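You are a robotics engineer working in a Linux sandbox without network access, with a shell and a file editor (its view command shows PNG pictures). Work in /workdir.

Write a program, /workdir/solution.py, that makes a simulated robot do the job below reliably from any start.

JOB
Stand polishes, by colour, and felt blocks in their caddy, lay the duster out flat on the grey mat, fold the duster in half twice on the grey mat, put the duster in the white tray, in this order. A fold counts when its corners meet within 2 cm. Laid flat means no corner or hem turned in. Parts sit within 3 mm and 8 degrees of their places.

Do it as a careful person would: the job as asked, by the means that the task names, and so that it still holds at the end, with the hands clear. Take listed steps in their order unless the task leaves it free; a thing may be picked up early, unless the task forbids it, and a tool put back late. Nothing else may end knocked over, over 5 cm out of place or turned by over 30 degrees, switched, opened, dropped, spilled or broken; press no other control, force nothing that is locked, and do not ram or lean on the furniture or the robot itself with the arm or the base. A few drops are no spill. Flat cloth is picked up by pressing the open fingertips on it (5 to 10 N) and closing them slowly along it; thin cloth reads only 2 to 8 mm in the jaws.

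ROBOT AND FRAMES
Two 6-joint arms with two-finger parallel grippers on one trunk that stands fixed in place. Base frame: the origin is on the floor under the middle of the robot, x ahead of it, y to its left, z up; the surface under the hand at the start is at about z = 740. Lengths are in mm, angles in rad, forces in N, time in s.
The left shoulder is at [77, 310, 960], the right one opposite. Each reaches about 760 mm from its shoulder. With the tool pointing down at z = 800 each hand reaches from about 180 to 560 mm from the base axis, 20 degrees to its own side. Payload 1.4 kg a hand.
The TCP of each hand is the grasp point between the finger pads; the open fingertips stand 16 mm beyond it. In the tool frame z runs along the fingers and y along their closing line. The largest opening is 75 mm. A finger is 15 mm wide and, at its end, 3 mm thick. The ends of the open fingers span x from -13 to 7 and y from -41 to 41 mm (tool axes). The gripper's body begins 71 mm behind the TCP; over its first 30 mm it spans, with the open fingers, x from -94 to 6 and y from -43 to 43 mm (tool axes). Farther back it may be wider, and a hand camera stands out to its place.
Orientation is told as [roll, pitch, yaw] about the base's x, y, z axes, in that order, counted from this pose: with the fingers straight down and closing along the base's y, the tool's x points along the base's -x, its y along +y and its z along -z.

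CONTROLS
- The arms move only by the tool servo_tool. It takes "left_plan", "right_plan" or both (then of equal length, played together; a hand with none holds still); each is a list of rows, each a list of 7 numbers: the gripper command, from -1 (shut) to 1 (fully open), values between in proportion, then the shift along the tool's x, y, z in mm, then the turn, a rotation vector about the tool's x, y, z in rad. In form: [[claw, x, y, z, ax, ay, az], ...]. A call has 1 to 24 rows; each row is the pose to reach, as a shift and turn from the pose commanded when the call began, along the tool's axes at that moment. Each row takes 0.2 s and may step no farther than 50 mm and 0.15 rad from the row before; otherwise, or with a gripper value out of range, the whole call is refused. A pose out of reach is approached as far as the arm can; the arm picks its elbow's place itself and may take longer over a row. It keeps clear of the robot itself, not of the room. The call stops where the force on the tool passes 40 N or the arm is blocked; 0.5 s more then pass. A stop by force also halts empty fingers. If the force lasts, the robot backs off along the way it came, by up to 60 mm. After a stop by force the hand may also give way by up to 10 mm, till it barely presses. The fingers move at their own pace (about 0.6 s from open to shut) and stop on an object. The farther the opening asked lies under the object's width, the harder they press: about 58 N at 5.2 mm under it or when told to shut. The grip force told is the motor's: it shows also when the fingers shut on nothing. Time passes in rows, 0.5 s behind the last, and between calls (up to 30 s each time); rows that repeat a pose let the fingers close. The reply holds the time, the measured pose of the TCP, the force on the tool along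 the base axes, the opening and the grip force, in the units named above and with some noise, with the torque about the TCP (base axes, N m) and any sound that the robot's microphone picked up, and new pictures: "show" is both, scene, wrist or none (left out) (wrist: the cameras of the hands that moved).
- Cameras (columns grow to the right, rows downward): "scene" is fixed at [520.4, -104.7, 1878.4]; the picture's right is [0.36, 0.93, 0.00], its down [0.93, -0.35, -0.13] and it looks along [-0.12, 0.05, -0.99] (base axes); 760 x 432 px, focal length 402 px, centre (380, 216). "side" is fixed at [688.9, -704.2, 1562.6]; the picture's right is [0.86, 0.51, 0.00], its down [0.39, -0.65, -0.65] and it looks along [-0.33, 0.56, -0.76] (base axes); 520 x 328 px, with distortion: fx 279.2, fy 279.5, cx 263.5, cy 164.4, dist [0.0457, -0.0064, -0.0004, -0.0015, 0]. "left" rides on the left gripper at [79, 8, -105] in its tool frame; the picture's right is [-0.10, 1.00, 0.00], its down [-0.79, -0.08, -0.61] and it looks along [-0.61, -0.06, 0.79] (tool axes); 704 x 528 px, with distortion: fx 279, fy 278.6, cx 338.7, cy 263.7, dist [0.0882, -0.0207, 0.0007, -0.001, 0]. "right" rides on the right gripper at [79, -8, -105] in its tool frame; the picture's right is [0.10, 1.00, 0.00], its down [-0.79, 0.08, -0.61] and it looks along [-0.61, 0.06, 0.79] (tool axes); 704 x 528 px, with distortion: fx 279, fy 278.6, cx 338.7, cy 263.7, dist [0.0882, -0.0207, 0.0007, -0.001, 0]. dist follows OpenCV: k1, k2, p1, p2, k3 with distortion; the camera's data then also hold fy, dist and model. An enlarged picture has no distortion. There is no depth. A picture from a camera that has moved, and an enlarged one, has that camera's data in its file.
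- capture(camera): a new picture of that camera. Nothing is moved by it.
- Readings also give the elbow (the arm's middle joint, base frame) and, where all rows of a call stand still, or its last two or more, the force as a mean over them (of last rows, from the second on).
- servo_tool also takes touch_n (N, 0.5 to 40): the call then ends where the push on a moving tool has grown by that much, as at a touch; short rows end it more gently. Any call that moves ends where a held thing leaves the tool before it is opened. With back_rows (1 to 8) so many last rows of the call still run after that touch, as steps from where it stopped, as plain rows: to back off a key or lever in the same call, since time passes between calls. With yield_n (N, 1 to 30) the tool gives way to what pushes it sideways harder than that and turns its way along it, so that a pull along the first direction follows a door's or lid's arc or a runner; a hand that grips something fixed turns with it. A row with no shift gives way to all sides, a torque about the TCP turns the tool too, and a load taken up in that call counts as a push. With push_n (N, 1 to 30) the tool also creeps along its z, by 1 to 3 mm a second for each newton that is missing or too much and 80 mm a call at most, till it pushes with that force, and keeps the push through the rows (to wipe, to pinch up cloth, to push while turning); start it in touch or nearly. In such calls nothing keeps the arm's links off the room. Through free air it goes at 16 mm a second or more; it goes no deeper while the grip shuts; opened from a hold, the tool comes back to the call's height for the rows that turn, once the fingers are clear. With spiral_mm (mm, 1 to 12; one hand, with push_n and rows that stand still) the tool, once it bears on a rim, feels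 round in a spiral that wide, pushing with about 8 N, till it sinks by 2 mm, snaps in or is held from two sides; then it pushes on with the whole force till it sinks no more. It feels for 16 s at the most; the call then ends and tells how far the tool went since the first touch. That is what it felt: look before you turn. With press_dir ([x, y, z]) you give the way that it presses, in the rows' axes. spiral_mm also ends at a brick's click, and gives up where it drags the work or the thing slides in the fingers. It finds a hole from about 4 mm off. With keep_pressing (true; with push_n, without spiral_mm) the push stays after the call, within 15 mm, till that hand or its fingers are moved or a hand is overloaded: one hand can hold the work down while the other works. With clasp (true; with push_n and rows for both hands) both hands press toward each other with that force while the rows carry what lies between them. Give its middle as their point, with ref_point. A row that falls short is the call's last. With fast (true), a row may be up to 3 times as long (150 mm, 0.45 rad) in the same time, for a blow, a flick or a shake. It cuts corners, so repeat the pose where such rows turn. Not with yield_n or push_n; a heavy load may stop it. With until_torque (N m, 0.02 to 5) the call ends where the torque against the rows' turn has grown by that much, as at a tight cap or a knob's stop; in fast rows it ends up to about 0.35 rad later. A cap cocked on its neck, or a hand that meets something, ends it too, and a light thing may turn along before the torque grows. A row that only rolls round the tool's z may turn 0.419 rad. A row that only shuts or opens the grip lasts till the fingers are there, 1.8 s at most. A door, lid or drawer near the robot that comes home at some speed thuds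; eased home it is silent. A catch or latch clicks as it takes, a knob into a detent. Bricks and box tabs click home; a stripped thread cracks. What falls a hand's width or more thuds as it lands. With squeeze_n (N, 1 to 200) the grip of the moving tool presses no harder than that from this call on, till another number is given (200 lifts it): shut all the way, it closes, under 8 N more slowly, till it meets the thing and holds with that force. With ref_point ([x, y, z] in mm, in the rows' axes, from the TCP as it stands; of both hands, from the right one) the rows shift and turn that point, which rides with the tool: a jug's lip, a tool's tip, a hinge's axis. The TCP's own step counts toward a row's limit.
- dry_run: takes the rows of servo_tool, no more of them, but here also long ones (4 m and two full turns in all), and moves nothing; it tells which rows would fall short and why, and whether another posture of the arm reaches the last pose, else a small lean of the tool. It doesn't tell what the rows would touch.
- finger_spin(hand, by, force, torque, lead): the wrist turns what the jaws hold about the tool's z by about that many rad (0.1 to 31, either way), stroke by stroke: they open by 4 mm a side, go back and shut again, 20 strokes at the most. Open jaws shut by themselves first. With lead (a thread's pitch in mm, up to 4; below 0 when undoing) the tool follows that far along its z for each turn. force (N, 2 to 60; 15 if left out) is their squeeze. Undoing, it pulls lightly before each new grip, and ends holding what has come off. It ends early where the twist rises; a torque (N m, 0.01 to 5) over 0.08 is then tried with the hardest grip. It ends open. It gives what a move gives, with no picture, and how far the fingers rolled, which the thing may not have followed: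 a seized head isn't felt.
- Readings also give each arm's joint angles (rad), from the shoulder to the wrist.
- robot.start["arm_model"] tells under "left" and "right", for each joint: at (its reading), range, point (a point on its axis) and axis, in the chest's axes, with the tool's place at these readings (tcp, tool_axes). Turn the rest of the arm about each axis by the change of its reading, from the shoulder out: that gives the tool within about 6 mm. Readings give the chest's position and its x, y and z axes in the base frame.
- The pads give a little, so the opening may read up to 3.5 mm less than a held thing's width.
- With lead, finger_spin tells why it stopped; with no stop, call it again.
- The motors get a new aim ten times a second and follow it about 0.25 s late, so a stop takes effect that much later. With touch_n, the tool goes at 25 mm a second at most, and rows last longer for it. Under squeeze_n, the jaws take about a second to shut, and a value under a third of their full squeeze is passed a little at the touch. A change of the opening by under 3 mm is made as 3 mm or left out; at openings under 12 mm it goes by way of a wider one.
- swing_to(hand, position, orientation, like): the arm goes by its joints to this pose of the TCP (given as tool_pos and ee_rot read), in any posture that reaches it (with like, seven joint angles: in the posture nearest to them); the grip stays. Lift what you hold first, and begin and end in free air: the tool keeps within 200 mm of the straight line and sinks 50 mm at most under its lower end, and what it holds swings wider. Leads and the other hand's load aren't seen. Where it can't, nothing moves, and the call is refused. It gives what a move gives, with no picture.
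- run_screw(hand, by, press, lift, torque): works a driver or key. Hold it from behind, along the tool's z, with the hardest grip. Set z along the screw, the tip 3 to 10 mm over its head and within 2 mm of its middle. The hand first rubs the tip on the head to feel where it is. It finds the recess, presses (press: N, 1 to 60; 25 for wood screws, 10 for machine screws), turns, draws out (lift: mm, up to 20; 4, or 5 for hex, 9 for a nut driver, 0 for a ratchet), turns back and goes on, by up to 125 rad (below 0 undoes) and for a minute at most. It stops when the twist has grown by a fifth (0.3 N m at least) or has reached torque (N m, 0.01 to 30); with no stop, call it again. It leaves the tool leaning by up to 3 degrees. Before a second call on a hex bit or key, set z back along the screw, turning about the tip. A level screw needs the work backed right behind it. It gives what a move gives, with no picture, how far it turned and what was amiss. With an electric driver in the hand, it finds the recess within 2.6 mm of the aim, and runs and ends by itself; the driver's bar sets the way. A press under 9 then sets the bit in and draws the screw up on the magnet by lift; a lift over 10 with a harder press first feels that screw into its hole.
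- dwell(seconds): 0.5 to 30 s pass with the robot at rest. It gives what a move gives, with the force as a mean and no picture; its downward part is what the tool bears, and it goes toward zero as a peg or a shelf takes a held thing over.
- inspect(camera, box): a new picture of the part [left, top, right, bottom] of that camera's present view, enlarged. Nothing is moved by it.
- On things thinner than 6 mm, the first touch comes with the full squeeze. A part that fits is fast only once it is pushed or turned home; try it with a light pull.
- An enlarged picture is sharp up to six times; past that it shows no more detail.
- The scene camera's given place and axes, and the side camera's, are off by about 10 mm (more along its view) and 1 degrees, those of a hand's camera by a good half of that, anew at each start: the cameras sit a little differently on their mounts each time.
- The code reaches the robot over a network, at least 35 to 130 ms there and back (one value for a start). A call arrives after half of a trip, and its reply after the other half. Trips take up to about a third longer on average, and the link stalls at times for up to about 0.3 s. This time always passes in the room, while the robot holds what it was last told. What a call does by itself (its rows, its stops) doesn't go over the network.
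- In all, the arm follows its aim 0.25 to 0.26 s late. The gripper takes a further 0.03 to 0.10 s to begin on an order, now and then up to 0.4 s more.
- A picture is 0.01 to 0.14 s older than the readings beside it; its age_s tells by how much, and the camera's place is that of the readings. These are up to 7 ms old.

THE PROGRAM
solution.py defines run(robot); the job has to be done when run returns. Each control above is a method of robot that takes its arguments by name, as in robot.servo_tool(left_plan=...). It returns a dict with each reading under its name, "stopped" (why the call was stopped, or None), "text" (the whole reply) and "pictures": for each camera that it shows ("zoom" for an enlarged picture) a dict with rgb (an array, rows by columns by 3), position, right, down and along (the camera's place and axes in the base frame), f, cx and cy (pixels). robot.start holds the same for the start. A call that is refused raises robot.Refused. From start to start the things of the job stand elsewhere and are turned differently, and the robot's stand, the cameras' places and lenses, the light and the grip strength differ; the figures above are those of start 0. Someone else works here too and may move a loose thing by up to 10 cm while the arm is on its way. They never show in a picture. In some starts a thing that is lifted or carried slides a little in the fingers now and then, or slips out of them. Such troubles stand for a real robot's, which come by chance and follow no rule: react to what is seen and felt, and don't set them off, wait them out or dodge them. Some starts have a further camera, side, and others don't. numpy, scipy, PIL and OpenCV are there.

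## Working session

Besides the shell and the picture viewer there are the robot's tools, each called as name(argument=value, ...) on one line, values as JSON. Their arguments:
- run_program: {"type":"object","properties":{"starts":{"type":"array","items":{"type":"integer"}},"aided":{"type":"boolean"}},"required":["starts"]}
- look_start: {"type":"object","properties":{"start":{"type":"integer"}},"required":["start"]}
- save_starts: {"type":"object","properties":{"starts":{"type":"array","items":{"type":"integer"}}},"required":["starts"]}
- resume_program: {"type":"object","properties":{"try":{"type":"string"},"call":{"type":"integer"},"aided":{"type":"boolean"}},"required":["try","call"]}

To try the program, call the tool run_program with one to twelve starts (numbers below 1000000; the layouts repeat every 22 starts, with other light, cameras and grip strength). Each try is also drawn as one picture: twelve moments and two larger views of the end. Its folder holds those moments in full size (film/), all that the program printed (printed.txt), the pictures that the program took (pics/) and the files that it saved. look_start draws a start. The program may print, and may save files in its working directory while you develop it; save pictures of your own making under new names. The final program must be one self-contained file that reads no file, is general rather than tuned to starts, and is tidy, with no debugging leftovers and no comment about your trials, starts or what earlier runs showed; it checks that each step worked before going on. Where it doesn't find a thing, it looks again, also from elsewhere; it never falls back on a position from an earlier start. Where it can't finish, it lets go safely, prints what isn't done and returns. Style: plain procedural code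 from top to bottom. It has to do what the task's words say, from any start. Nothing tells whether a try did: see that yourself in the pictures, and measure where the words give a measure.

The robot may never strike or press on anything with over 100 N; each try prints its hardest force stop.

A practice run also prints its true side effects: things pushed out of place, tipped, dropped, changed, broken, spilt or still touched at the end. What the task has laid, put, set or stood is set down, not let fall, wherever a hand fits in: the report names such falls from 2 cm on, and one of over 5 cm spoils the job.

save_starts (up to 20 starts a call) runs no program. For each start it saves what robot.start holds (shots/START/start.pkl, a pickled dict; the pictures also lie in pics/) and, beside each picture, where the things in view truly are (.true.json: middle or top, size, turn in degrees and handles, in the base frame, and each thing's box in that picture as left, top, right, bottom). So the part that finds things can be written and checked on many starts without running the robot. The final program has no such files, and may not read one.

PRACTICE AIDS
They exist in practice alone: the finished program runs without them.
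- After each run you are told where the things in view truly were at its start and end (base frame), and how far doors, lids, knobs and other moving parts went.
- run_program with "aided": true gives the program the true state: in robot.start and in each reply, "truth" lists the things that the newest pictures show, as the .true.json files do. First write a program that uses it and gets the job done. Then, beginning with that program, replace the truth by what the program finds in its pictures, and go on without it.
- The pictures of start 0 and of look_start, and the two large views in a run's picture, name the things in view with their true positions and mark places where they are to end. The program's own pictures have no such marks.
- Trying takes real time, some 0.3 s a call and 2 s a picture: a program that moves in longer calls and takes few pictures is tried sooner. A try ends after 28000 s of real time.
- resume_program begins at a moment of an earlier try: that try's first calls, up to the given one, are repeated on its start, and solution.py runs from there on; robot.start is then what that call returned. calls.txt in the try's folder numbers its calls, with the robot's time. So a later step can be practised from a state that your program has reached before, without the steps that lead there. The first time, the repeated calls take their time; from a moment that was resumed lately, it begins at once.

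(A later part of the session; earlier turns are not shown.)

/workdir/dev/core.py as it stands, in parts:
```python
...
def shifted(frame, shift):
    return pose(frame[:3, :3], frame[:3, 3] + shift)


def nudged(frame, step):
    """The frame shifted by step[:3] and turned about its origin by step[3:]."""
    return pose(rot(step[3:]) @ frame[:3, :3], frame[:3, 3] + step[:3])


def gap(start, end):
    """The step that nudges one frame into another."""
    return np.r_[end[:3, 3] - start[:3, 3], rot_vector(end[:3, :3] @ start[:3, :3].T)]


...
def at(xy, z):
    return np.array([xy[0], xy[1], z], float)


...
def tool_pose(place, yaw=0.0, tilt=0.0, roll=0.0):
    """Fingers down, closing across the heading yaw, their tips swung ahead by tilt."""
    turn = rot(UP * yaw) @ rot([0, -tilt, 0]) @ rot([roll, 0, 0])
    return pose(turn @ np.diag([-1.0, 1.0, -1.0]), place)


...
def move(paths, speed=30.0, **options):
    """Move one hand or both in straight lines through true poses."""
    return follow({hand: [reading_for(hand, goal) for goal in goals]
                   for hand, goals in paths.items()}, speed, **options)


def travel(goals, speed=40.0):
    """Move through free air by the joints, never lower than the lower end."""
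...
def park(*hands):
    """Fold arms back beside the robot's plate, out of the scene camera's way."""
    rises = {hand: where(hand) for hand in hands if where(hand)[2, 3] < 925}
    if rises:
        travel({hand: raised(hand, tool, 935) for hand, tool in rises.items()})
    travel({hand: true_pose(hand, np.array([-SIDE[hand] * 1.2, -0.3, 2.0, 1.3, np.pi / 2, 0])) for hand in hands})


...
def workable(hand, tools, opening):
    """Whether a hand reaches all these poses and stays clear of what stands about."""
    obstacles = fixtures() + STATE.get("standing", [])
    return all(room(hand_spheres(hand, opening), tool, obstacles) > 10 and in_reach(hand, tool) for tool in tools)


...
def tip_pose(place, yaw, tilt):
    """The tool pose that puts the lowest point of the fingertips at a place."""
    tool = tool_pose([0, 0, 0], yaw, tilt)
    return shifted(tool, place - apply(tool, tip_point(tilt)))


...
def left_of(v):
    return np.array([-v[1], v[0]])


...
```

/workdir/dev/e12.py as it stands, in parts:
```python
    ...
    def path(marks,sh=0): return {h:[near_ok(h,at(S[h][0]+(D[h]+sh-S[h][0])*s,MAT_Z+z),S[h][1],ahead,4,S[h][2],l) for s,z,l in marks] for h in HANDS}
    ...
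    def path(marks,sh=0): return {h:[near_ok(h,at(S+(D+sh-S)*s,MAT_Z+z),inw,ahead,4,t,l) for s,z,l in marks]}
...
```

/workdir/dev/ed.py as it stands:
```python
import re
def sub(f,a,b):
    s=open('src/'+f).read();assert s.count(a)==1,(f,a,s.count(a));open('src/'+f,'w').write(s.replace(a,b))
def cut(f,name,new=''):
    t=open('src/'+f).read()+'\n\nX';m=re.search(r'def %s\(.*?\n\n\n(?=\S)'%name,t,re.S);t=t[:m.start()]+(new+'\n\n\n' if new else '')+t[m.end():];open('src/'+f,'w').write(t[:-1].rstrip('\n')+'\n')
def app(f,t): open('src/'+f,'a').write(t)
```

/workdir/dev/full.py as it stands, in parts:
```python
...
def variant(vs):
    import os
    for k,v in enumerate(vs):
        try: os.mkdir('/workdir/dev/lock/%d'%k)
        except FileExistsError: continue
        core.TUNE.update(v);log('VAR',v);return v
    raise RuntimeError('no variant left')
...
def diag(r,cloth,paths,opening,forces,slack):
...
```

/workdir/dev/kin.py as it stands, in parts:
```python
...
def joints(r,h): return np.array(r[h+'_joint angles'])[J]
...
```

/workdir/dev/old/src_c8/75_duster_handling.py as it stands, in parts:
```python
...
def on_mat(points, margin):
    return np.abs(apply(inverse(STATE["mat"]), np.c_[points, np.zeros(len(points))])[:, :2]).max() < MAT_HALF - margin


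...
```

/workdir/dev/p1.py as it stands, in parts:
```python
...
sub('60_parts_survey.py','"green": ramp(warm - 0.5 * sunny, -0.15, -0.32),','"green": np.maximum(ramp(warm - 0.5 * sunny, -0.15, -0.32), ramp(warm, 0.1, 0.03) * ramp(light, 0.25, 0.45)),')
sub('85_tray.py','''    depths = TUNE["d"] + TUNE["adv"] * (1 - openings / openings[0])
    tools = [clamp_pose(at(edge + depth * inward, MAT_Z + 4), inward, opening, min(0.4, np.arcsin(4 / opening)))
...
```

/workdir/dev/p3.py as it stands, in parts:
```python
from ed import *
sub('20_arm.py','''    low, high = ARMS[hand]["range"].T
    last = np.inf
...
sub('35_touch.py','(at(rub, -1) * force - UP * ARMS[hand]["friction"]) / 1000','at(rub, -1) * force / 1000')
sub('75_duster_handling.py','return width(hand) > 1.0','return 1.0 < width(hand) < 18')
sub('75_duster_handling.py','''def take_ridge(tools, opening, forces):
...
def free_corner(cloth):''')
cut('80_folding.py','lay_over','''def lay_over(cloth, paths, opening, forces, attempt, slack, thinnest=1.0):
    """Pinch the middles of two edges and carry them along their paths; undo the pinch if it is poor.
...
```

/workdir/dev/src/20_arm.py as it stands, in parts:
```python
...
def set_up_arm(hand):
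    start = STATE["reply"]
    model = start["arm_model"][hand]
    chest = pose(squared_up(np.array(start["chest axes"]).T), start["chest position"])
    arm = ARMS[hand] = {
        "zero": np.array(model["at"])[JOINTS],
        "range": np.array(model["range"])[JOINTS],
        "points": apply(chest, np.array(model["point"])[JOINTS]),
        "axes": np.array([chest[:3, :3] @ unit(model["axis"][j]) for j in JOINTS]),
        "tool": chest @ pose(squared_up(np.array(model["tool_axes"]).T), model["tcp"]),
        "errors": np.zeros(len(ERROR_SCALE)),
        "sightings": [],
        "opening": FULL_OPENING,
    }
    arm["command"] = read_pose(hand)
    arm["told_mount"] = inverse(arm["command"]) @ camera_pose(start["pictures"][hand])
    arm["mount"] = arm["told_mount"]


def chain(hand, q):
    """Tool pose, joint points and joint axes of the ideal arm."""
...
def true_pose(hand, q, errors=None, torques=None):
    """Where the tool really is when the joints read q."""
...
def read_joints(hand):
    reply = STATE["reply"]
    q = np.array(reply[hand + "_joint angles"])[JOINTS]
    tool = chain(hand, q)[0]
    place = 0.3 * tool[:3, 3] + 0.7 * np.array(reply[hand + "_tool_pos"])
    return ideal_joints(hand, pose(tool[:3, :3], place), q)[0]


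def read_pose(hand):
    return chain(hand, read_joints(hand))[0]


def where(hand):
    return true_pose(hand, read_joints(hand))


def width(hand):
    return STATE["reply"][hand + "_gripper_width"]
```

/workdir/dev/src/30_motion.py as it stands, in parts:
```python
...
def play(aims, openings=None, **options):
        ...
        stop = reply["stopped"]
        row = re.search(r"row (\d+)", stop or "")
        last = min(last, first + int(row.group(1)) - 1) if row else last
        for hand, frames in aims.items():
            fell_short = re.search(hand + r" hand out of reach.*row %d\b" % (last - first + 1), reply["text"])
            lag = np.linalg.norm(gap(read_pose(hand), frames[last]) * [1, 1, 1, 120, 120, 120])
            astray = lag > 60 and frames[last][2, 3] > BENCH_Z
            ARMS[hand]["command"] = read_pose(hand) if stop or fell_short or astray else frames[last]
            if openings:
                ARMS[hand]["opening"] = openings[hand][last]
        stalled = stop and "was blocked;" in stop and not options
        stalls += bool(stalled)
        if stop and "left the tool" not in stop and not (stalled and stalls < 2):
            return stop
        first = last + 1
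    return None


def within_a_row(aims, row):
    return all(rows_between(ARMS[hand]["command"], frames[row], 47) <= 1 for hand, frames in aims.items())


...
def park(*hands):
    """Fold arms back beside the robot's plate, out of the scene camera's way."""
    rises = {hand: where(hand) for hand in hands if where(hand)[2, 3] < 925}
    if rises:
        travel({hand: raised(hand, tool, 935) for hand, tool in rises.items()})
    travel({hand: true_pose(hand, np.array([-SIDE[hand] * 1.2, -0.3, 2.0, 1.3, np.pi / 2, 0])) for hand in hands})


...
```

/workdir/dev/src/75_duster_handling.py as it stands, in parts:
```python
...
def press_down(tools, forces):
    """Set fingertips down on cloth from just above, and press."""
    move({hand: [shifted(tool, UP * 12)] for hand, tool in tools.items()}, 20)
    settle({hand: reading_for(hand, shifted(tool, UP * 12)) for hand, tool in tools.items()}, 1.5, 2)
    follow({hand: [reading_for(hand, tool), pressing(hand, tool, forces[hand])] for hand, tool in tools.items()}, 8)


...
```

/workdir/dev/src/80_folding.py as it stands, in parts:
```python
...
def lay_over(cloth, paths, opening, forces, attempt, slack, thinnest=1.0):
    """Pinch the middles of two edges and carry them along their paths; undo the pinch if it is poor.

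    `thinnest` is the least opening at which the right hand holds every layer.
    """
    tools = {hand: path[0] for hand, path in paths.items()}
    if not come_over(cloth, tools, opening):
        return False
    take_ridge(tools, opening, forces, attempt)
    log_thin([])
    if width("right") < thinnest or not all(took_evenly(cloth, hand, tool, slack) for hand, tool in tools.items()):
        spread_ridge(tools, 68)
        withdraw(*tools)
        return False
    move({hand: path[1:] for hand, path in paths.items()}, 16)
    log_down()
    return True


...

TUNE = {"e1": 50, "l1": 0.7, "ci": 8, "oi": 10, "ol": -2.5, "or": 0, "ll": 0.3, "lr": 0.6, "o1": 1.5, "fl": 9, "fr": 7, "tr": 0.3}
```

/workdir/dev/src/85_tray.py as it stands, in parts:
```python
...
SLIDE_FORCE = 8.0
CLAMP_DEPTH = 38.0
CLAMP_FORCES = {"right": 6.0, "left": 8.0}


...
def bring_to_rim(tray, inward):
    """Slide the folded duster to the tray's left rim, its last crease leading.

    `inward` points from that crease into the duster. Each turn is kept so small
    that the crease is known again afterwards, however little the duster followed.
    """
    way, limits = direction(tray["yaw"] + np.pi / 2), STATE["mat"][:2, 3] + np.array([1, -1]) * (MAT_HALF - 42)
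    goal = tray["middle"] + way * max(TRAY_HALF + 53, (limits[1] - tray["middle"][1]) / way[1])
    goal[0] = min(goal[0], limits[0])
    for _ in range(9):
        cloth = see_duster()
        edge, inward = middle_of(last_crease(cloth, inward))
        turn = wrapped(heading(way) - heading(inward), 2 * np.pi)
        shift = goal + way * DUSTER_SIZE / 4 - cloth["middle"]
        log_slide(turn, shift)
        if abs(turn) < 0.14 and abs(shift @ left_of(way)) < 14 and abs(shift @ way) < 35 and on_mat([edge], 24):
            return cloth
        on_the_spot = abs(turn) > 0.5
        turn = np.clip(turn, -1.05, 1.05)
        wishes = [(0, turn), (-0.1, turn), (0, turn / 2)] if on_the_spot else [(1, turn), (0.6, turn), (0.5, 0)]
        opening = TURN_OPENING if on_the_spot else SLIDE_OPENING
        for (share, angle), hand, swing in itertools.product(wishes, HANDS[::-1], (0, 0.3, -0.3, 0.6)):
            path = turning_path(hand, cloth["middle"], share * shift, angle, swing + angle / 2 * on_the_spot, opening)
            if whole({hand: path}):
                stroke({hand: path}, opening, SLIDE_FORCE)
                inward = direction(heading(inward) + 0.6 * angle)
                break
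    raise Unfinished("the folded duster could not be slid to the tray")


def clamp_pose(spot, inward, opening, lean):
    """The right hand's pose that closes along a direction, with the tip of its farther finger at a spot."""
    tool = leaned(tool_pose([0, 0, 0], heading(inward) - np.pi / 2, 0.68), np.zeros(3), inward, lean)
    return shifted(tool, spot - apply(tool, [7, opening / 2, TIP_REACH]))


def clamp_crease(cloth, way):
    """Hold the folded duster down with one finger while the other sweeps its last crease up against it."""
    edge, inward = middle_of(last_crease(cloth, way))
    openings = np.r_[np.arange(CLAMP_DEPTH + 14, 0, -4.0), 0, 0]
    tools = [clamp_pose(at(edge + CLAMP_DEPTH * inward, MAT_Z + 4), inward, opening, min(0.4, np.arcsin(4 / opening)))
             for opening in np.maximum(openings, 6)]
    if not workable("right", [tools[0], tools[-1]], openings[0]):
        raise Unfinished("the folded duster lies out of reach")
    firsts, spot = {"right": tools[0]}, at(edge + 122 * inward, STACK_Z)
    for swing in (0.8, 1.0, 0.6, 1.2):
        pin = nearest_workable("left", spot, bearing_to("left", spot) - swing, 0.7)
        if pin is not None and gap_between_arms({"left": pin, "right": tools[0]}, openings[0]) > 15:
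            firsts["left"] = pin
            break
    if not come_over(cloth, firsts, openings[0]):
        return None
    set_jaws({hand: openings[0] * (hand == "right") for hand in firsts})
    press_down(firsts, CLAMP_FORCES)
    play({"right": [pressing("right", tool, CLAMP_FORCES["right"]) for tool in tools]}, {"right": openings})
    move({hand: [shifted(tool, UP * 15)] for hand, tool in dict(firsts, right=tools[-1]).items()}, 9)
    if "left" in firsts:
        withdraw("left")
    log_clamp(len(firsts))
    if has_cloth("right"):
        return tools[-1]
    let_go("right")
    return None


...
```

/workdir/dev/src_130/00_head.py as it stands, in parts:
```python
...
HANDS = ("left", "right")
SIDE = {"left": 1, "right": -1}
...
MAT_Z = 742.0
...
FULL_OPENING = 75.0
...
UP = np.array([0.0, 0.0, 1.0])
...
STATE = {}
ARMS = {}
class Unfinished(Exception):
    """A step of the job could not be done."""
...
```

```bash
cd /workdir/dev; cat > ../solution.py <<'E'
import sys; sys.path.insert(0,'/workdir/dev')
from e16 import *
from scipy.spatial.transform import Rotation as Ro
def run(robot):
    STATE.clear();STATE.update(robot=robot,reply=robot.start)
    for h in HANDS: set_up_arm(h)
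    def lag(n): print(n,*[(h[0],I(gap(read_pose(h),ARMS[h]['command'])*[1,1,1,1e3,1e3,1e3])) for h in HANDS])
    def probe(n):
        P={h:tip_pose(np.array([450,SIDE[h]*140,815.]),-SIDE[h]*1.57,.35) for h in HANDS}
        travel({h:shifted(P[h],UP*70) for h in HANDS});move({h:[P[h]] for h in HANDS},20);lag(n);park(*HANDS)
    def sync():
        for h in HANDS:
            C=ARMS[h]['command'];t=STATE['reply']['time_s']
            r=STATE['reply']=robot.swing_to(hand=h,position=C[:3,3].tolist(),orientation=Ro.from_matrix(C[:3,:3]@np.diag([-1,1,-1])).as_euler('xyz').tolist(),like=list(STATE['reply'][h+'_joint angles']))
        print('dt %.1f'%(r['time_s']-t),r['text'][:60].replace('\n',' '));lag(' at park')
    park(*HANDS);lag(' park0');probe('base');sync();probe('sync')
    for h in HANDS: ARMS[h]['command']=nudged(ARMS[h]['command'],np.array([10,0,0,.04,0,0]))
    park(*HANDS);sync();probe('sync2')
E
cd ..; grep -h "stopped" runs/136_start238/dev.txt runs/136_start287/dev.txt runs/136_start300/dev.txt | cut -c1-170,235-330; for n in 240 281 296 298 307 231 233 288 291; do echo $n $(grep -o "\(left\|right\) hand out of reach.\{38\}.\{0,90\}" runs/136_start$n/dev.txt | sed 's/hand out of reach, approached as far as the arm can//; s/the arm //' | cut -c1-80| tr '\n' '|'); done
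```

```text
[197 320] call 197 servo_tool stopped:  [] ['right hand out of reach, approached as far as the arm can: row 2 (row 2: the arm would meet the other arm; short by 23.0 mm a
[199 322] call 199 servo_tool stopped:  [] ['right hand out of reach, approached as far as the arm can: row 5 (row 5: the arm would meet the other arm; short by 15.0 mm a
[201 323] call 201 servo_tool stopped:  [] ['right hand out of reach, approached as far as the arm can: row 1 (row 1: the arm would meet the other arm; short by 8.0 mm an
[216 352] call 216 servo_tool stopped:  [] ["right hand out of reach, approached as far as the arm can: row 14 (row 14: the arm can't take that pose from this posture; sh
[218 355] call 218 servo_tool stopped:  [] ["right hand out of reach, approached as far as the arm can: row 2 (row 2: the arm can't take that pose from this posture; shor
[252 421] call 252 servo_tool stopped: in row 18 (right hand): the force on the tool passed its limit at 52 N (the readings are from after the stop); the commanded pose i, -0.082]] [] [('right', [166.3, -78.3, 1028.1], [1.0, 0.5, -1.1])] ['withdraw', 'park', 'travel
[255 423] call 255 servo_tool stopped: in row 2 (right hand): the arm was blocked; the commanded pose is now the measured one [[1.107, -0.201, 0.0, 1.843, 1.232, 1.531, -
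[265 442] call 265 servo_tool stopped:  [] ["right hand out of reach, approached as far as the arm can: row 2 (row 2: the arm can't take that pose from this posture; shor
[266 446] call 266 servo_tool stopped: in row 17 (right hand): the arm was blocked; the commanded pose is now the measured one [[1.145, -0.271, 0.0, 2.115, 1.171, 1.562, 
[270 452] call 270 servo_tool stopped: in row 18 (right hand): the arm was blocked; the commanded pose is now the measured one [[0.255, 1.255, 0.0, 0.236, 1.286, 1.496, -
[278 464] call 278 servo_tool stopped:  [] ['right hand out of reach, approached as far as the arm can: row 4 (row 4: the arm is stretched; short by 8.0 mm and 0.0 rad)']
[280 471] call 280 servo_tool stopped: in row 20 (right hand): the arm was blocked; the commanded pose is now the measured one [[1.215, -0.302, 0.0, 2.058, 1.281, 1.587, 
[301 506] call 301 servo_tool stopped:  [] ["right hand out of reach, approached as far as the arm can: row 4 (row 4: the arm can't take that pose from this posture; shor
[303 514] call 303 servo_tool stopped: in row 24 (right hand): the arm was blocked; the commanded pose is now the measured one [[1.225, -0.335, 0.0, 2.1, 1.248, 1.604, 0.
[315 540] call 315 servo_tool stopped: in row 4 (right hand): the arm was blocked; the commanded pose is now the measured one [[0.429, 1.494, 0.0, 0.265, 1.038, 1.524, 0.
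[316 541] call 316 servo_tool stopped: in row 3 (right hand): the arm was blocked; the commanded pose is now the measured one [[0.429, 1.433, 0.0, 0.279, 0.991, 1.524, 0.n: row 2 (row 2: the arm is stretched; short by 9.0 mm and 0.0 rad)'] [] ['stroke', 'withdraw', 
[317 542] call 317 servo_tool stopped:  [] ["right hand out of reach, approached as far as the arm can: row 1 (row 1: the arm can't take that pose from this posture; shor
[330 573] call 330 servo_tool stopped: in row 7 (right hand): the arm was blocked; the commanded pose is now the measured one [[0.421, 1.368, 0.0, 0.454, 0.867, 1.545, 0.
[331 575] call 331 servo_tool stopped:  [] ['right hand out of reach, approached as far as the arm can: row 3 (row 3: the arm is stretched; short by 15.0 mm and 0.0 rad)'
[357 638] call 357 servo_tool stopped: in row 7 (right hand): the arm was blocked; the commanded pose is now the measured one [[0.421, 1.415, 0.0, 0.417, 0.929, 1.548, 0.
[358 640] call 358 servo_tool stopped: in row 4 (right hand): the arm was blocked; the commanded pose is now the measured one [[0.421, 1.489, 0.0, 0.304, 1.063, 1.55, 0.0row 3 (row 3: the arm is stretched; short by 14.0 mm and 0.0 rad)'] [] ['stroke', 'withdraw', 'm
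[361 645] call 361 servo_tool stopped: in row 4 (right hand): the arm was blocked; the commanded pose is now the measured one [[0.337, 0.901, 0.0, 0.684, 1.005, 1.501, -0
[362 650] call 362 servo_tool stopped: in row 17 (right hand): the arm was blocked; the commanded pose is now the measured one [[1.161, -0.272, 0.0, 2.007, 1.328, 1.529, 
[391 656] call 391 servo_tool stopped: in row 2 (right hand): the force on the tool passed its limit at 40 N (the readings are from after the stop); the commanded pose is0.04]] [] [('right', [601.3, -118.5, 762.9], [8.9, 3.2, -1.4])] ['bring_to_rim', 'stroke', 'pres
[389 640] call 389 servo_tool stopped: in row 13 (right hand): the force on the tool passed its limit at 40 N (the readings are from after the stop); the commanded pose i 0.511]] [] [('right', [574.0, -110.4, 776.3], [1.0, 0.4, 0.5])] ['put_in_tray', 'g', 'lift_into
[394 654] call 394 servo_tool stopped: in row 12 (right hand): the held thing left the tool; the commanded pose is now the measured one [[-1.187, -0.295, 0.0, 2.0, 1.292, [] ['g', 'lift_into_tray', 'move', 'follow']
240 right : row 17 (row 17: would meet the other arm; short by 6.0 mm and 0.0 rad)']|right : row 1 (row 1: can't take that pose from this posture; short by 9.0 mm an|right : row 16 (row 16: would meet the robot's body; short by 7.0 mm and 0.0 rad|right : row 1 (row 1: would meet the robot's body; short by 6.0 mm and 0.0 rad)"|
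281 right : row 13 (row 13: is stretched; short by 4.0 mm and 0.0 rad)'] [] |right : row 2 (row 2: is stretched; short by 8.0 mm and 0.0 rad)'] [] |left : row 4 (row 4: joint 4 at its end (1 is at the shoulder); short by 10.0 mm|right : row 17 (row 17: would meet the robot's body; short by 9.0 mm and 0.0 rad|right : row 1 (row 1: would meet the robot's body; short by 7.0 mm and 0.0 rad)"|
296
298
307
231 right : row 6 (row 6: can't take that pose from this posture; short by 14.0 mm a|right : row 11 (row 11: joint 4 at its end (1 is at the shoulder); short by 10.0|
233 right : row 11 (row 11: is stretched; short by 6.0 mm and 0.0 rad)'] [] |right : row 2 (row 2: is stretched; short by 11.0 mm and 0.0 rad)'] [] |
288
291 right : row 12 (row 12: is stretched; short by 7.0 mm and 0.0 rad)'] [] |right : row 2 (row 2: is stretched; short by 9.0 mm and 0.0 rad)'] [] |
```

run_program(starts=[238,296,307], aided=true)

```text
start 238: the program ran to its end; ended at 50 s after 18 calls; force stops 0; side effects: none; picture: runs/137_start238/film.png
truly, at the start (base frame, mm): polish caddy middle [598.0, 387.0, 757.0], turned -85.0 degrees; coarse polish middle [466.0, 411.0, 786.0], turned -77.0 degrees; medium polish middle [405.0, 300.0, 786.0], turned 83.0 degrees; fine polish middle [352.0, 486.0, 786.0], turned -5.0 degrees; felt block middle [362.0, 367.0, 772.0], turned 119.0 degrees; felt block middle [344.0, 255.0, 772.0], turned -66.0 degrees; duster middle [389.0, -354.0, 740.0], its own corners [[240.0, -191.0, 733.0], [240.0, -492.0, 715.0], [530.0, -511.0, 741.0], [542.0, -209.0, 742.0]], 100% lying open; grey mat top [475.0, 20.0, 742.0], turned -90.0 degrees; white tray top [656.0, -315.0, 744.0], turned -89.0 degrees
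truly, at the end (base frame, mm): polish caddy middle [598.0, 387.0, 757.0], turned -85.0 degrees; coarse polish middle [466.0, 411.0, 786.0], turned -77.0 degrees; medium polish middle [405.0, 300.0, 786.0], turned 83.0 degrees; fine polish middle [352.0, 486.0, 786.0], turned -5.0 degrees; felt block middle [362.0, 367.0, 772.0], turned 119.0 degrees; felt block middle [344.0, 255.0, 772.0], turned -66.0 degrees; duster middle [389.0, -354.0, 740.0], its own corners [[240.0, -191.0, 733.0], [240.0, -492.0, 715.0], [530.0, -511.0, 741.0], [542.0, -209.0, 742.0]], 100% lying open; grey mat top [475.0, 20.0, 742.0], turned -90.0 degrees; white tray top [656.0, -315.0, 744.0], turned -89.0 degrees
 park0 ('l', [0, -1, 0, -4, 4, 4]) ('r', [-1, -1, 0, -3, -6, 5])
base ('l', [-1, -1, -4, 1, 8, -3]) ('r', [-1, 0, -3, 1, 7, 4])
dt 0.8 time_s: 18.6 left_tool_pos: [126.9, 471.4, 996.0] left_ee_ro
 at park ('l', [0, -1, 0, 1, 6, 5]) ('r', [0, -2, 1, -1, -10, -4])
sync ('l', [-1, -1, -3, 2, 5, -3]) ('r', [-1, -1, -3, 0, 5, 0])
dt 0.8 time_s: 35.4 left_tool_pos: [126.3, 470.9, 996.2] left_ee_ro
 at park ('l', [0, 0, 0, 7, 1, 4]) ('r', [0, 0, 0, 1, 2, 1])
sync2 ('l', [-1, 0, -3, -2, 5, -2]) ('r', [-1, 0, -4, 4, 1, 2])

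start 296: the program ran to its end; ended at 50 s after 18 calls; force stops 0; side effects: none; picture: runs/137_start296/film.png
truly, at the start (base frame, mm): polish caddy middle [523.0, 510.0, 757.0], turned 108.0 degrees; coarse polish middle [406.0, 521.0, 786.0], turned -124.0 degrees; medium polish middle [302.0, 413.0, 786.0], turned 31.0 degrees; fine polish middle [270.0, 577.0, 786.0], turned -176.0 degrees; felt block middle [363.0, 642.0, 772.0], turned 42.0 degrees; felt block middle [380.0, 422.0, 772.0], turned -103.0 degrees; duster middle [345.0, -246.0, 741.0], its own corners [[189.0, -90.0, 735.0], [191.0, -389.0, 735.0], [493.0, -395.0, 741.0], [492.0, -95.0, 742.0]], 100% lying open; grey mat top [425.0, 170.0, 742.0], turned -90.0 degrees; white tray top [604.0, -192.0, 744.0], turned -94.0 degrees; tray middle [604.0, -192.0, 752.0], turned -94.0 degrees
truly, at the end (base frame, mm): polish caddy middle [523.0, 510.0, 757.0], turned 108.0 degrees; coarse polish middle [406.0, 521.0, 786.0], turned -124.0 degrees; medium polish middle [302.0, 413.0, 786.0], turned 31.0 degrees; fine polish middle [270.0, 577.0, 786.0], turned -176.0 degrees; felt block middle [363.0, 642.0, 772.0], turned 42.0 degrees; felt block middle [380.0, 422.0, 772.0], turned -103.0 degrees; duster middle [345.0, -246.0, 741.0], its own corners [[189.0, -90.0, 735.0], [191.0, -389.0, 735.0], [493.0, -395.0, 741.0], [492.0, -95.0, 742.0]], 100% lying open; grey mat top [425.0, 170.0, 742.0], turned -90.0 degrees; white tray top [604.0, -192.0, 744.0], turned -94.0 degrees
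 park0 ('l', [0, 0, 0, 5, 1, 10]) ('r', [0, 0, 0, 3, -4, 7])
base ('l', [-2, -1, -4, -3, 4, -6]) ('r', [0, -1, -4, 3, 8, 1])
dt 0.8 time_s: 18.7 left_tool_pos: [128.4, 471.8, 996.4] left_ee_ro
 at park ('l', [-2, -1, 0, -5, 6, 7]) ('r', [0, -2, 0, -4, -5, 0])
sync ('l', [-1, -1, -4, -2, 6, -4]) ('r', [-1, -1, -3, 5, 5, 4])
dt 0.9 time_s: 35.4 left_tool_pos: [126.8, 470.7, 995.7] left_ee_ro
 at park ('l', [0, 0, 0, 6, 2, 5]) ('r', [1, 0, 0, 3, -1, -2])
sync2 ('l', [-2, -2, -4, 0, 7, -2]) ('r', [-1, -1, -3, 3, 7, 1])

start 307: the program ran to its end; ended at 50 s after 18 calls; force stops 0; side effects: none; picture: runs/137_start307/film.png
truly, at the start (base frame, mm): polish caddy middle [594.0, 418.0, 757.0], turned -104.0 degrees; coarse polish middle [464.0, 419.0, 786.0], turned 169.0 degrees; medium polish middle [420.0, 329.0, 786.0], turned 76.0 degrees; fine polish middle [451.0, 487.0, 786.0], turned 2.0 degrees; felt block middle [331.0, 392.0, 772.0], turned 52.0 degrees; felt block middle [325.0, 323.0, 772.0], turned 74.0 degrees; duster middle [389.0, -311.0, 741.0], its own corners [[238.0, -152.0, 730.0], [238.0, -452.0, 721.0], [534.0, -463.0, 741.0], [536.0, -165.0, 753.0]], 100% lying open; grey mat top [475.0, 70.0, 742.0], turned -90.0 degrees; white tray top [662.0, -274.0, 744.0], turned -72.0 degrees
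truly, at the end (base frame, mm): polish caddy middle [594.0, 418.0, 757.0], turned -104.0 degrees; coarse polish middle [464.0, 419.0, 786.0], turned 169.0 degrees; medium polish middle [420.0, 329.0, 786.0], turned 76.0 degrees; fine polish middle [451.0, 487.0, 786.0], turned 2.0 degrees; felt block middle [331.0, 392.0, 772.0], turned 52.0 degrees; felt block middle [325.0, 323.0, 772.0], turned 74.0 degrees; duster middle [389.0, -311.0, 741.0], its own corners [[238.0, -152.0, 730.0], [238.0, -452.0, 721.0], [534.0, -463.0, 741.0], [536.0, -165.0, 753.0]], 100% lying open; grey mat top [475.0, 70.0, 742.0], turned -90.0 degrees; white tray top [662.0, -274.0, 744.0], turned -72.0 degrees
 park0 ('l', [2, 0, -1, 1, -5, 4]) ('r', [-1, 0, 0, 7, -5, 6])
base ('l', [-1, 0, -4, 2, 6, -4]) ('r', [-1, 0, -2, 6, 0, 2])
dt 0.8 time_s: 18.9 left_tool_pos: [127.5, 472.2, 996.0] left_ee_ro
 at park ('l', [-1, -2, 0, 3, 5, 10]) ('r', [0, -1, 0, -4, -2, -4])
sync ('l', [-1, 1, -3, 0, 3, -4]) ('r', [-1, -1, -3, 1, 9, 2])
dt 0.8 time_s: 35.8 left_tool_pos: [126.6, 470.5, 995.5] left_ee_ro
 at park ('l', [0, 0, 0, 6, 2, 5]) ('r', [0, 0, 0, 4, -5, 1])
sync2 ('l', [-3, 0, -3, 0, 7, 1]) ('r', [-1, -1, -3, 4, 6, 0])
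```

```bash
cd /workdir/dev; cat > p4.py <<'E'
from ed import *
sub('20_arm.py','        "opening": FULL_OPENING,\n','        "opening": FULL_OPENING,\n        "in doubt": False,\n')
sub('30_motion.py','''            if openings:
                ARMS''','''            ARMS[hand]["in doubt"] |= bool(stop or astray or hand + " hand out of reach" in reply["text"])
            if openings:
                ARMS''')
sub('30_motion.py','def within_a_row(aims, row):','''def restate(hand, aim):
    """Rows count from the last command, which a stop or a shortfall leaves in doubt; give the arm one outright."""
    robot, turn = STATE["robot"], Rotation.from_matrix(aim[:3, :3] @ np.diag([-1, 1, -1])).as_euler("xyz")
    try:
        reply = STATE["reply"] = robot.swing_to(hand=hand, position=aim[:3, 3].tolist(), orientation=turn.tolist(),
                                                like=list(STATE["reply"][hand + "_joint angles"]))
    except robot.Refused:
        return
    ARMS[hand].update({"command": read_pose(hand) if reply["stopped"] else aim, "in doubt": bool(reply["stopped"])})


def within_a_row(aims, row):''')
sub('30_motion.py','''    travel({hand: true_pose(hand, np.array([-SIDE[hand] * 1.2, -0.3, 2.0, 1.3, np.pi / 2, 0])) for hand in hands})''','''    joints = {hand: np.array([-SIDE[hand] * 1.2, -0.3, 2.0, 1.3, np.pi / 2, 0]) for hand in hands}
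    travel({hand: true_pose(hand, q) for hand, q in joints.items()})
    for hand, q in joints.items():
        if ARMS[hand]["in doubt"] and where(hand)[2, 3] > 925:
            restate(hand, chain(hand, q)[0])''')
sub('75_duster_handling.py','''    move({hand: [shifted(tool, UP * 12)] for hand, tool in tools.items()}, 20)
''','''    stop = move({hand: [shifted(tool, UP * 12)] for hand, tool in tools.items()}, 20)
    if not stop and "out of reach" not in STATE["reply"]["text"]:
        for hand in tools:
            if ARMS[hand]["in doubt"]:
                restate(hand, read_pose(hand))
                move({hand: [shifted(tools[hand], UP * 12)]}, 20)
''')
sub('80_folding.py','if width("right") < thinnest or not all(','if not thinnest < width("right") < 6.5 or not all(')
sub('80_folding.py','"ol": -2.5','"ol": -1.5')
sub('85_tray.py','''    goal[0] = min(goal[0], limits[0])
''','''    goal[0] = min(goal[0], limits[0])
    while goal[0] > limits[0] - 100 and not clamping_poses(goal + 12 * way + [12, 0], way):
        goal[0] -= 8
''')
sub('85_tray.py','''        if abs(turn) < 0.14 and abs(shift @ left_of(way)) < 14 and abs(shift @ way) < 35 and on_mat([edge], 24):
''','''        in_place = abs(turn) < 0.14 and abs(shift @ left_of(way)) < 14 and abs(shift @ way) < 35
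        if in_place and on_mat([edge], 24) and clamping_poses(edge, inward):
''')
sub('85_tray.py','''    openings = np.r_[np.arange(CLAMP_DEPTH + 14, 0, -4.0), 0, 0]
    tools = [clamp_pose(at(edge + CLAMP_DEPTH * inward, MAT_Z + 4), inward, opening, min(0.4, np.arcsin(4 / opening)))
             for opening in np.maximum(openings, 6)]
    if not workable("right", [tools[0], tools[-1]], openings[0]):
        raise Unfinished("the folded duster lies out of reach")
''','''    tools, openings = clamping_poses(edge, inward), CLAMP_OPENINGS
''')
sub('85_tray.py','def clamp_crease(cloth, way):','''def clamping_poses(edge, inward):
    """The right hand's poses while it shuts on a crease with one fingertip standing still; or None if out of reach."""
    tools = [clamp_pose(at(edge + CLAMP_DEPTH * inward, MAT_Z + 4), inward, opening, min(0.4, np.arcsin(4 / opening)))
             for opening in np.maximum(CLAMP_OPENINGS, 6)]
    return tools if workable("right", [tools[0], tools[-1]], CLAMP_OPENINGS[0]) else None


def clamp_crease(cloth, way):''')
sub('85_tray.py','CLAMP_DEPTH = 38.0\n','CLAMP_DEPTH = 38.0\nCLAMP_OPENINGS = np.r_[np.arange(CLAMP_DEPTH + 14, 0, -4.0), 0, 0]\n')
E
python3 p4.py; grep -n "import" src/00_head.py; python3 mk.py; grep -vE "saved|SLANT" ../runs/136_start240/dev.txt | tail -n 9 | cut -c1-190; cat > ../solution.py <<'E'
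import sys; sys.path.insert(0,'/workdir/dev')
from e16 import *
def run(robot):
    STATE.clear();STATE.update(robot=robot,reply=robot.start)
    for h in HANDS: set_up_arm(h)
    h='right';P=tool_pose([480,-310,960],0,0);travel({h:P});t=STATE['reply']['time_s']
    rows=[[1,-x,0,0,0,0,0] for x in (40,80,120,160,200,240,200,160,120,80,40,0)]
    r=robot.servo_tool(right_plan=rows);print(r['time_s']-t,r['stopped'],r['right_tool_pos'],[l for l in r['text'].split('\n') if 'reach' in l])
    STATE['reply']=r;ARMS[h]['in doubt']=True;park(h);print(gap(read_pose(h),ARMS[h]['command']),ARMS[h]['in doubt'])
E
```

```text
8:import itertools
9:import re
11:import cv2
12:import numpy as np
13:from scipy.ndimage import gaussian_filter, map_coordinates, minimum_filter1d
14:from scipy.optimize import least_squares
15:from scipy.signal import fftconvolve
16:from scipy.spatial.transform import Rotation
2318 lines; dup set() unused [] undefined set()
[317 516] TURN -0.01 True
[319 516] SIDES 1 0.484
[333 542] TB0 [[-3, -8], [-5, -1]]
[346 562] TK r [9, 18] [133, 136, -132, -120] 7.8
[350 572] S [1, 1] TN 18,-158 87,26 11,-149 =196 W (1.7, 8.2)
[357 589] F2 20,-158 89,24 14,-149 =195
[360 595] call 360 servo_tool stopped:  [] ["right hand out of reach, approached as far as the arm can: row 16 (row 16: the arm would meet the robot's body; short by 7.0 mm and 0.0 rad)"] []
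[361 596] call 361 servo_tool stopped:  [] ["right hand out of reach, approached as far as the arm can: row 1 (row 1: the arm would meet the robot's body; short by 6.0 mm and 0.0 rad)"] [] 
[365 602] moves 5
```

run_program(starts=[238], aided=true)

```text
start 238: the program ran to its end; ended at 7 s after 4 calls; force stops 0; side effects: none; picture: runs/138_start238/film.png
truly, at the start (base frame, mm): polish caddy middle [598.0, 387.0, 757.0], turned -85.0 degrees; coarse polish middle [466.0, 411.0, 786.0], turned -77.0 degrees; medium polish middle [405.0, 300.0, 786.0], turned 83.0 degrees; fine polish middle [352.0, 486.0, 786.0], turned -5.0 degrees; felt block middle [362.0, 367.0, 772.0], turned 119.0 degrees; felt block middle [344.0, 255.0, 772.0], turned -66.0 degrees; duster middle [389.0, -354.0, 740.0], its own corners [[240.0, -191.0, 733.0], [240.0, -492.0, 715.0], [530.0, -511.0, 741.0], [542.0, -209.0, 742.0]], 100% lying open; grey mat top [475.0, 20.0, 742.0], turned -90.0 degrees; white tray top [656.0, -315.0, 744.0], turned -89.0 degrees
truly, at the end (base frame, mm): polish caddy middle [598.0, 387.0, 757.0], turned -85.0 degrees; coarse polish middle [466.0, 411.0, 786.0], turned -77.0 degrees; medium polish middle [405.0, 300.0, 786.0], turned 83.0 degrees; fine polish middle [352.0, 486.0, 786.0], turned -5.0 degrees; felt block middle [362.0, 367.0, 772.0], turned 119.0 degrees; felt block middle [344.0, 255.0, 772.0], turned -66.0 degrees; duster middle [389.0, -354.0, 740.0], its own corners [[240.0, -191.0, 733.0], [240.0, -492.0, 715.0], [530.0, -511.0, 741.0], [542.0, -209.0, 742.0]], 100% lying open; grey mat top [475.0, 20.0, 742.0], turned -90.0 degrees; white tray top [656.0, -315.0, 744.0], turned -89.0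 degrees
0.8000000000000003 None [502.6, -310.1, 962.6] ['right hand out of reach, approached as far as the arm can: row 1 (row 1: joint 4 at its end (1 is at the shoulder); short by 39.0 mm and 0.0 rad)']
[ 1.5  1.6  4.4  0.  -0.  -0. ] False
```

```bash
cd /workdir/dev; cat src/30_motion.py
```

```text
# ---------------------------------------------------------------- motion

def play(aims, openings=None, **options):
    """Send rows of reading-frame poses, 24 to a call; tell why they stopped, if so.

    A stop only because a held thing shifted or left is passed over: what the
    fingers hold is judged from their opening and from pictures.
    """
    count, first, stalls = len(next(iter(aims.values()))), 0, 0
    while first < count:
        if not within_a_row(aims, first):
            follow({hand: [frames[first]] for hand, frames in aims.items()}, 20)
            if not within_a_row(aims, first):
                return "the arm does not get there"
        plans, last = {}, min(first + 24, count) - 1
        for hand, frames in aims.items():
            arm = ARMS[hand]
            jaws = openings[hand] if openings else [arm["opening"]] * count
            steps = [inverse(arm["command"]) @ frame for frame in frames[first:last + 1]]
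            plans[hand + "_plan"] = [
                [float(np.clip(2 * jaw / FULL_OPENING - 1, -1, 1)), *step[:3, 3].round(3).tolist(),
                 *rot_vector(step[:3, :3]).round(5).tolist()] for jaw, step in zip(jaws[first:], steps)]
        reply = STATE["reply"] = STATE["robot"].servo_tool(**plans, **options)
        stop = reply["stopped"]
        row = re.search(r"row (\d+)", stop or "")
        last = min(last, first + int(row.group(1)) - 1) if row else last
        for hand, frames in aims.items():
            fell_short = re.search(hand + r" hand out of reach.*row %d\b" % (last - first + 1), reply["text"])
            lag = np.linalg.norm(gap(read_pose(hand), frames[last]) * [1, 1, 1, 120, 120, 120])
            astray = lag > 60 and frames[last][2, 3] > BENCH_Z
            ARMS[hand]["command"] = read_pose(hand) if stop or fell_short or astray else frames[last]
            ARMS[hand]["in doubt"] |= bool(stop or astray or hand + " hand out of reach" in reply["text"])
            if openings:
                ARMS[hand]["opening"] = openings[hand][last]
        stalled = stop and "was blocked;" in stop and not options
        stalls += bool(stalled)
        if stop and "left the tool" not in stop and not (stalled and stalls < 2):
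            return stop
        first = last + 1
    return None


def restate(hand, aim):
    """Rows count from the last command, which a stop or a shortfall leaves in doubt; give the arm one outright."""
    robot, turn = STATE["robot"], Rotation.from_matrix(aim[:3, :3] @ np.diag([-1, 1, -1])).as_euler("xyz")
    try:
        reply = STATE["reply"] = robot.swing_to(hand=hand, position=aim[:3, 3].tolist(), orientation=turn.tolist(),
                                                like=list(STATE["reply"][hand + "_joint angles"]))
    except robot.Refused:
        return
    ARMS[hand].update({"command": read_pose(hand) if reply["stopped"] else aim, "in doubt": bool(reply["stopped"])})


def within_a_row(aims, row):
    return all(rows_between(ARMS[hand]["command"], frames[row], 47) <= 1 for hand, frames in aims.items())


def rows_between(start, end, speed):
    step = gap(start, end)
    return max(np.linalg.norm(step[:3]) / speed, np.linalg.norm(step[3:]) / (0.045 + speed * 0.002))


def follow(paths, speed=30.0, **options):
    """Run through reading-frame poses at about speed mm a row, easing in and out."""
    paths = {hand: [ARMS[hand]["command"], *frames] for hand, frames in paths.items()}
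    legs = np.max([[rows_between(a, b, speed) for a, b in zip(frames, frames[1:])]
                   for frames in paths.values()], axis=0) + 1e-6
    marks = np.r_[0, np.cumsum(legs)]
    rows = int(np.ceil(marks[-1] + 1.4))
    pace = np.minimum(1, np.minimum(np.arange(rows) + 1, rows - np.arange(rows)) / 2.5)
    places = np.interp(np.cumsum(pace) / pace.sum() * marks[-1], marks, np.arange(len(marks)))
    spots = [(min(int(p), len(legs) - 1), p - min(int(p), len(legs) - 1)) for p in places]
    return play({hand: [blend(frames[i], frames[i + 1], share) for i, share in spots]
                 for hand, frames in paths.items()}, **options)


def reading_for(hand, goal):
    """The pose to command so that the tool truly comes to goal."""
    q = joints_for(hand, goal)[0]
    return chain(hand, q)[0] @ inverse(true_pose(hand, q)) @ goal


def move(paths, speed=30.0, **options):
    """Move one hand or both in straight lines through true poses."""
    return follow({hand: [reading_for(hand, goal) for goal in goals]
                   for hand, goals in paths.items()}, speed, **options)


def travel(goals, speed=40.0):
    """Move through free air by the joints, never lower than the lower end."""
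    paths = {}
    for hand, goal in goals.items():
        start, end = read_joints(hand), joints_for(hand, goal)[0]
        frames = [chain(hand, start + (end - start) * share)[0] for share in np.linspace(0, 1, 9)]
        floor = min(frames[0][2, 3], frames[-1][2, 3])
        paths[hand] = [shifted(frame, UP * max(0, floor - frame[2, 3])) for frame in frames[1:]]
    return follow(paths, speed)


def settle(aims, within=0.8, tries=5):
    """Work against the joints' friction until the readings meet the aims."""
    for _ in range(tries):
        misses = {hand: gap(read_pose(hand), aim) for hand, aim in aims.items()}
        misses = {hand: miss for hand, miss in misses.items()
                  if np.linalg.norm(miss * [1, 1, 0.6, 60, 60, 60]) > within}
        if not misses or play({hand: [nudged(ARMS[hand]["command"], np.clip(miss, -SMALL_STEP, SMALL_STEP))]
                               for hand, miss in misses.items()}):
            return


def set_jaws(openings, rows=1, **options):
    """Bring the fingers to these openings over so many rows, the tools at rest."""
    ramps = {hand: [*np.linspace(ARMS[hand]["opening"], opening, rows + 1)[1:], opening]
             for hand, opening in openings.items()}
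    return play({hand: [ARMS[hand]["command"]] * (rows + 1) for hand in openings}, ramps, **options)


def park(*hands):
    """Fold arms back beside the robot's plate, out of the scene camera's way."""
    rises = {hand: where(hand) for hand in hands if where(hand)[2, 3] < 925}
    if rises:
        travel({hand: raised(hand, tool, 935) for hand, tool in rises.items()})
    joints = {hand: np.array([-SIDE[hand] * 1.2, -0.3, 2.0, 1.3, np.pi / 2, 0]) for hand in hands}
    travel({hand: true_pose(hand, q) for hand, q in joints.items()})
    for hand, q in joints.items():
        if ARMS[hand]["in doubt"] and where(hand)[2, 3] > 925:
            restate(hand, chain(hand, q)[0])


def raised(hand, tool, height):
    """The pose straight above, drawn toward or away from the shoulder as far as reach demands."""
    inward = at(unit(ARMS[hand]["points"][0, :2] - tool[:2, 3]), 0)
    goals = [shifted(tool, UP * (height - tool[2, 3]) + inward * back) for back in sorted(range(195, -91, -15), key=abs)]
    return next((goal for goal in goals if in_reach(hand, goal, 0.03)), goals[0])
```

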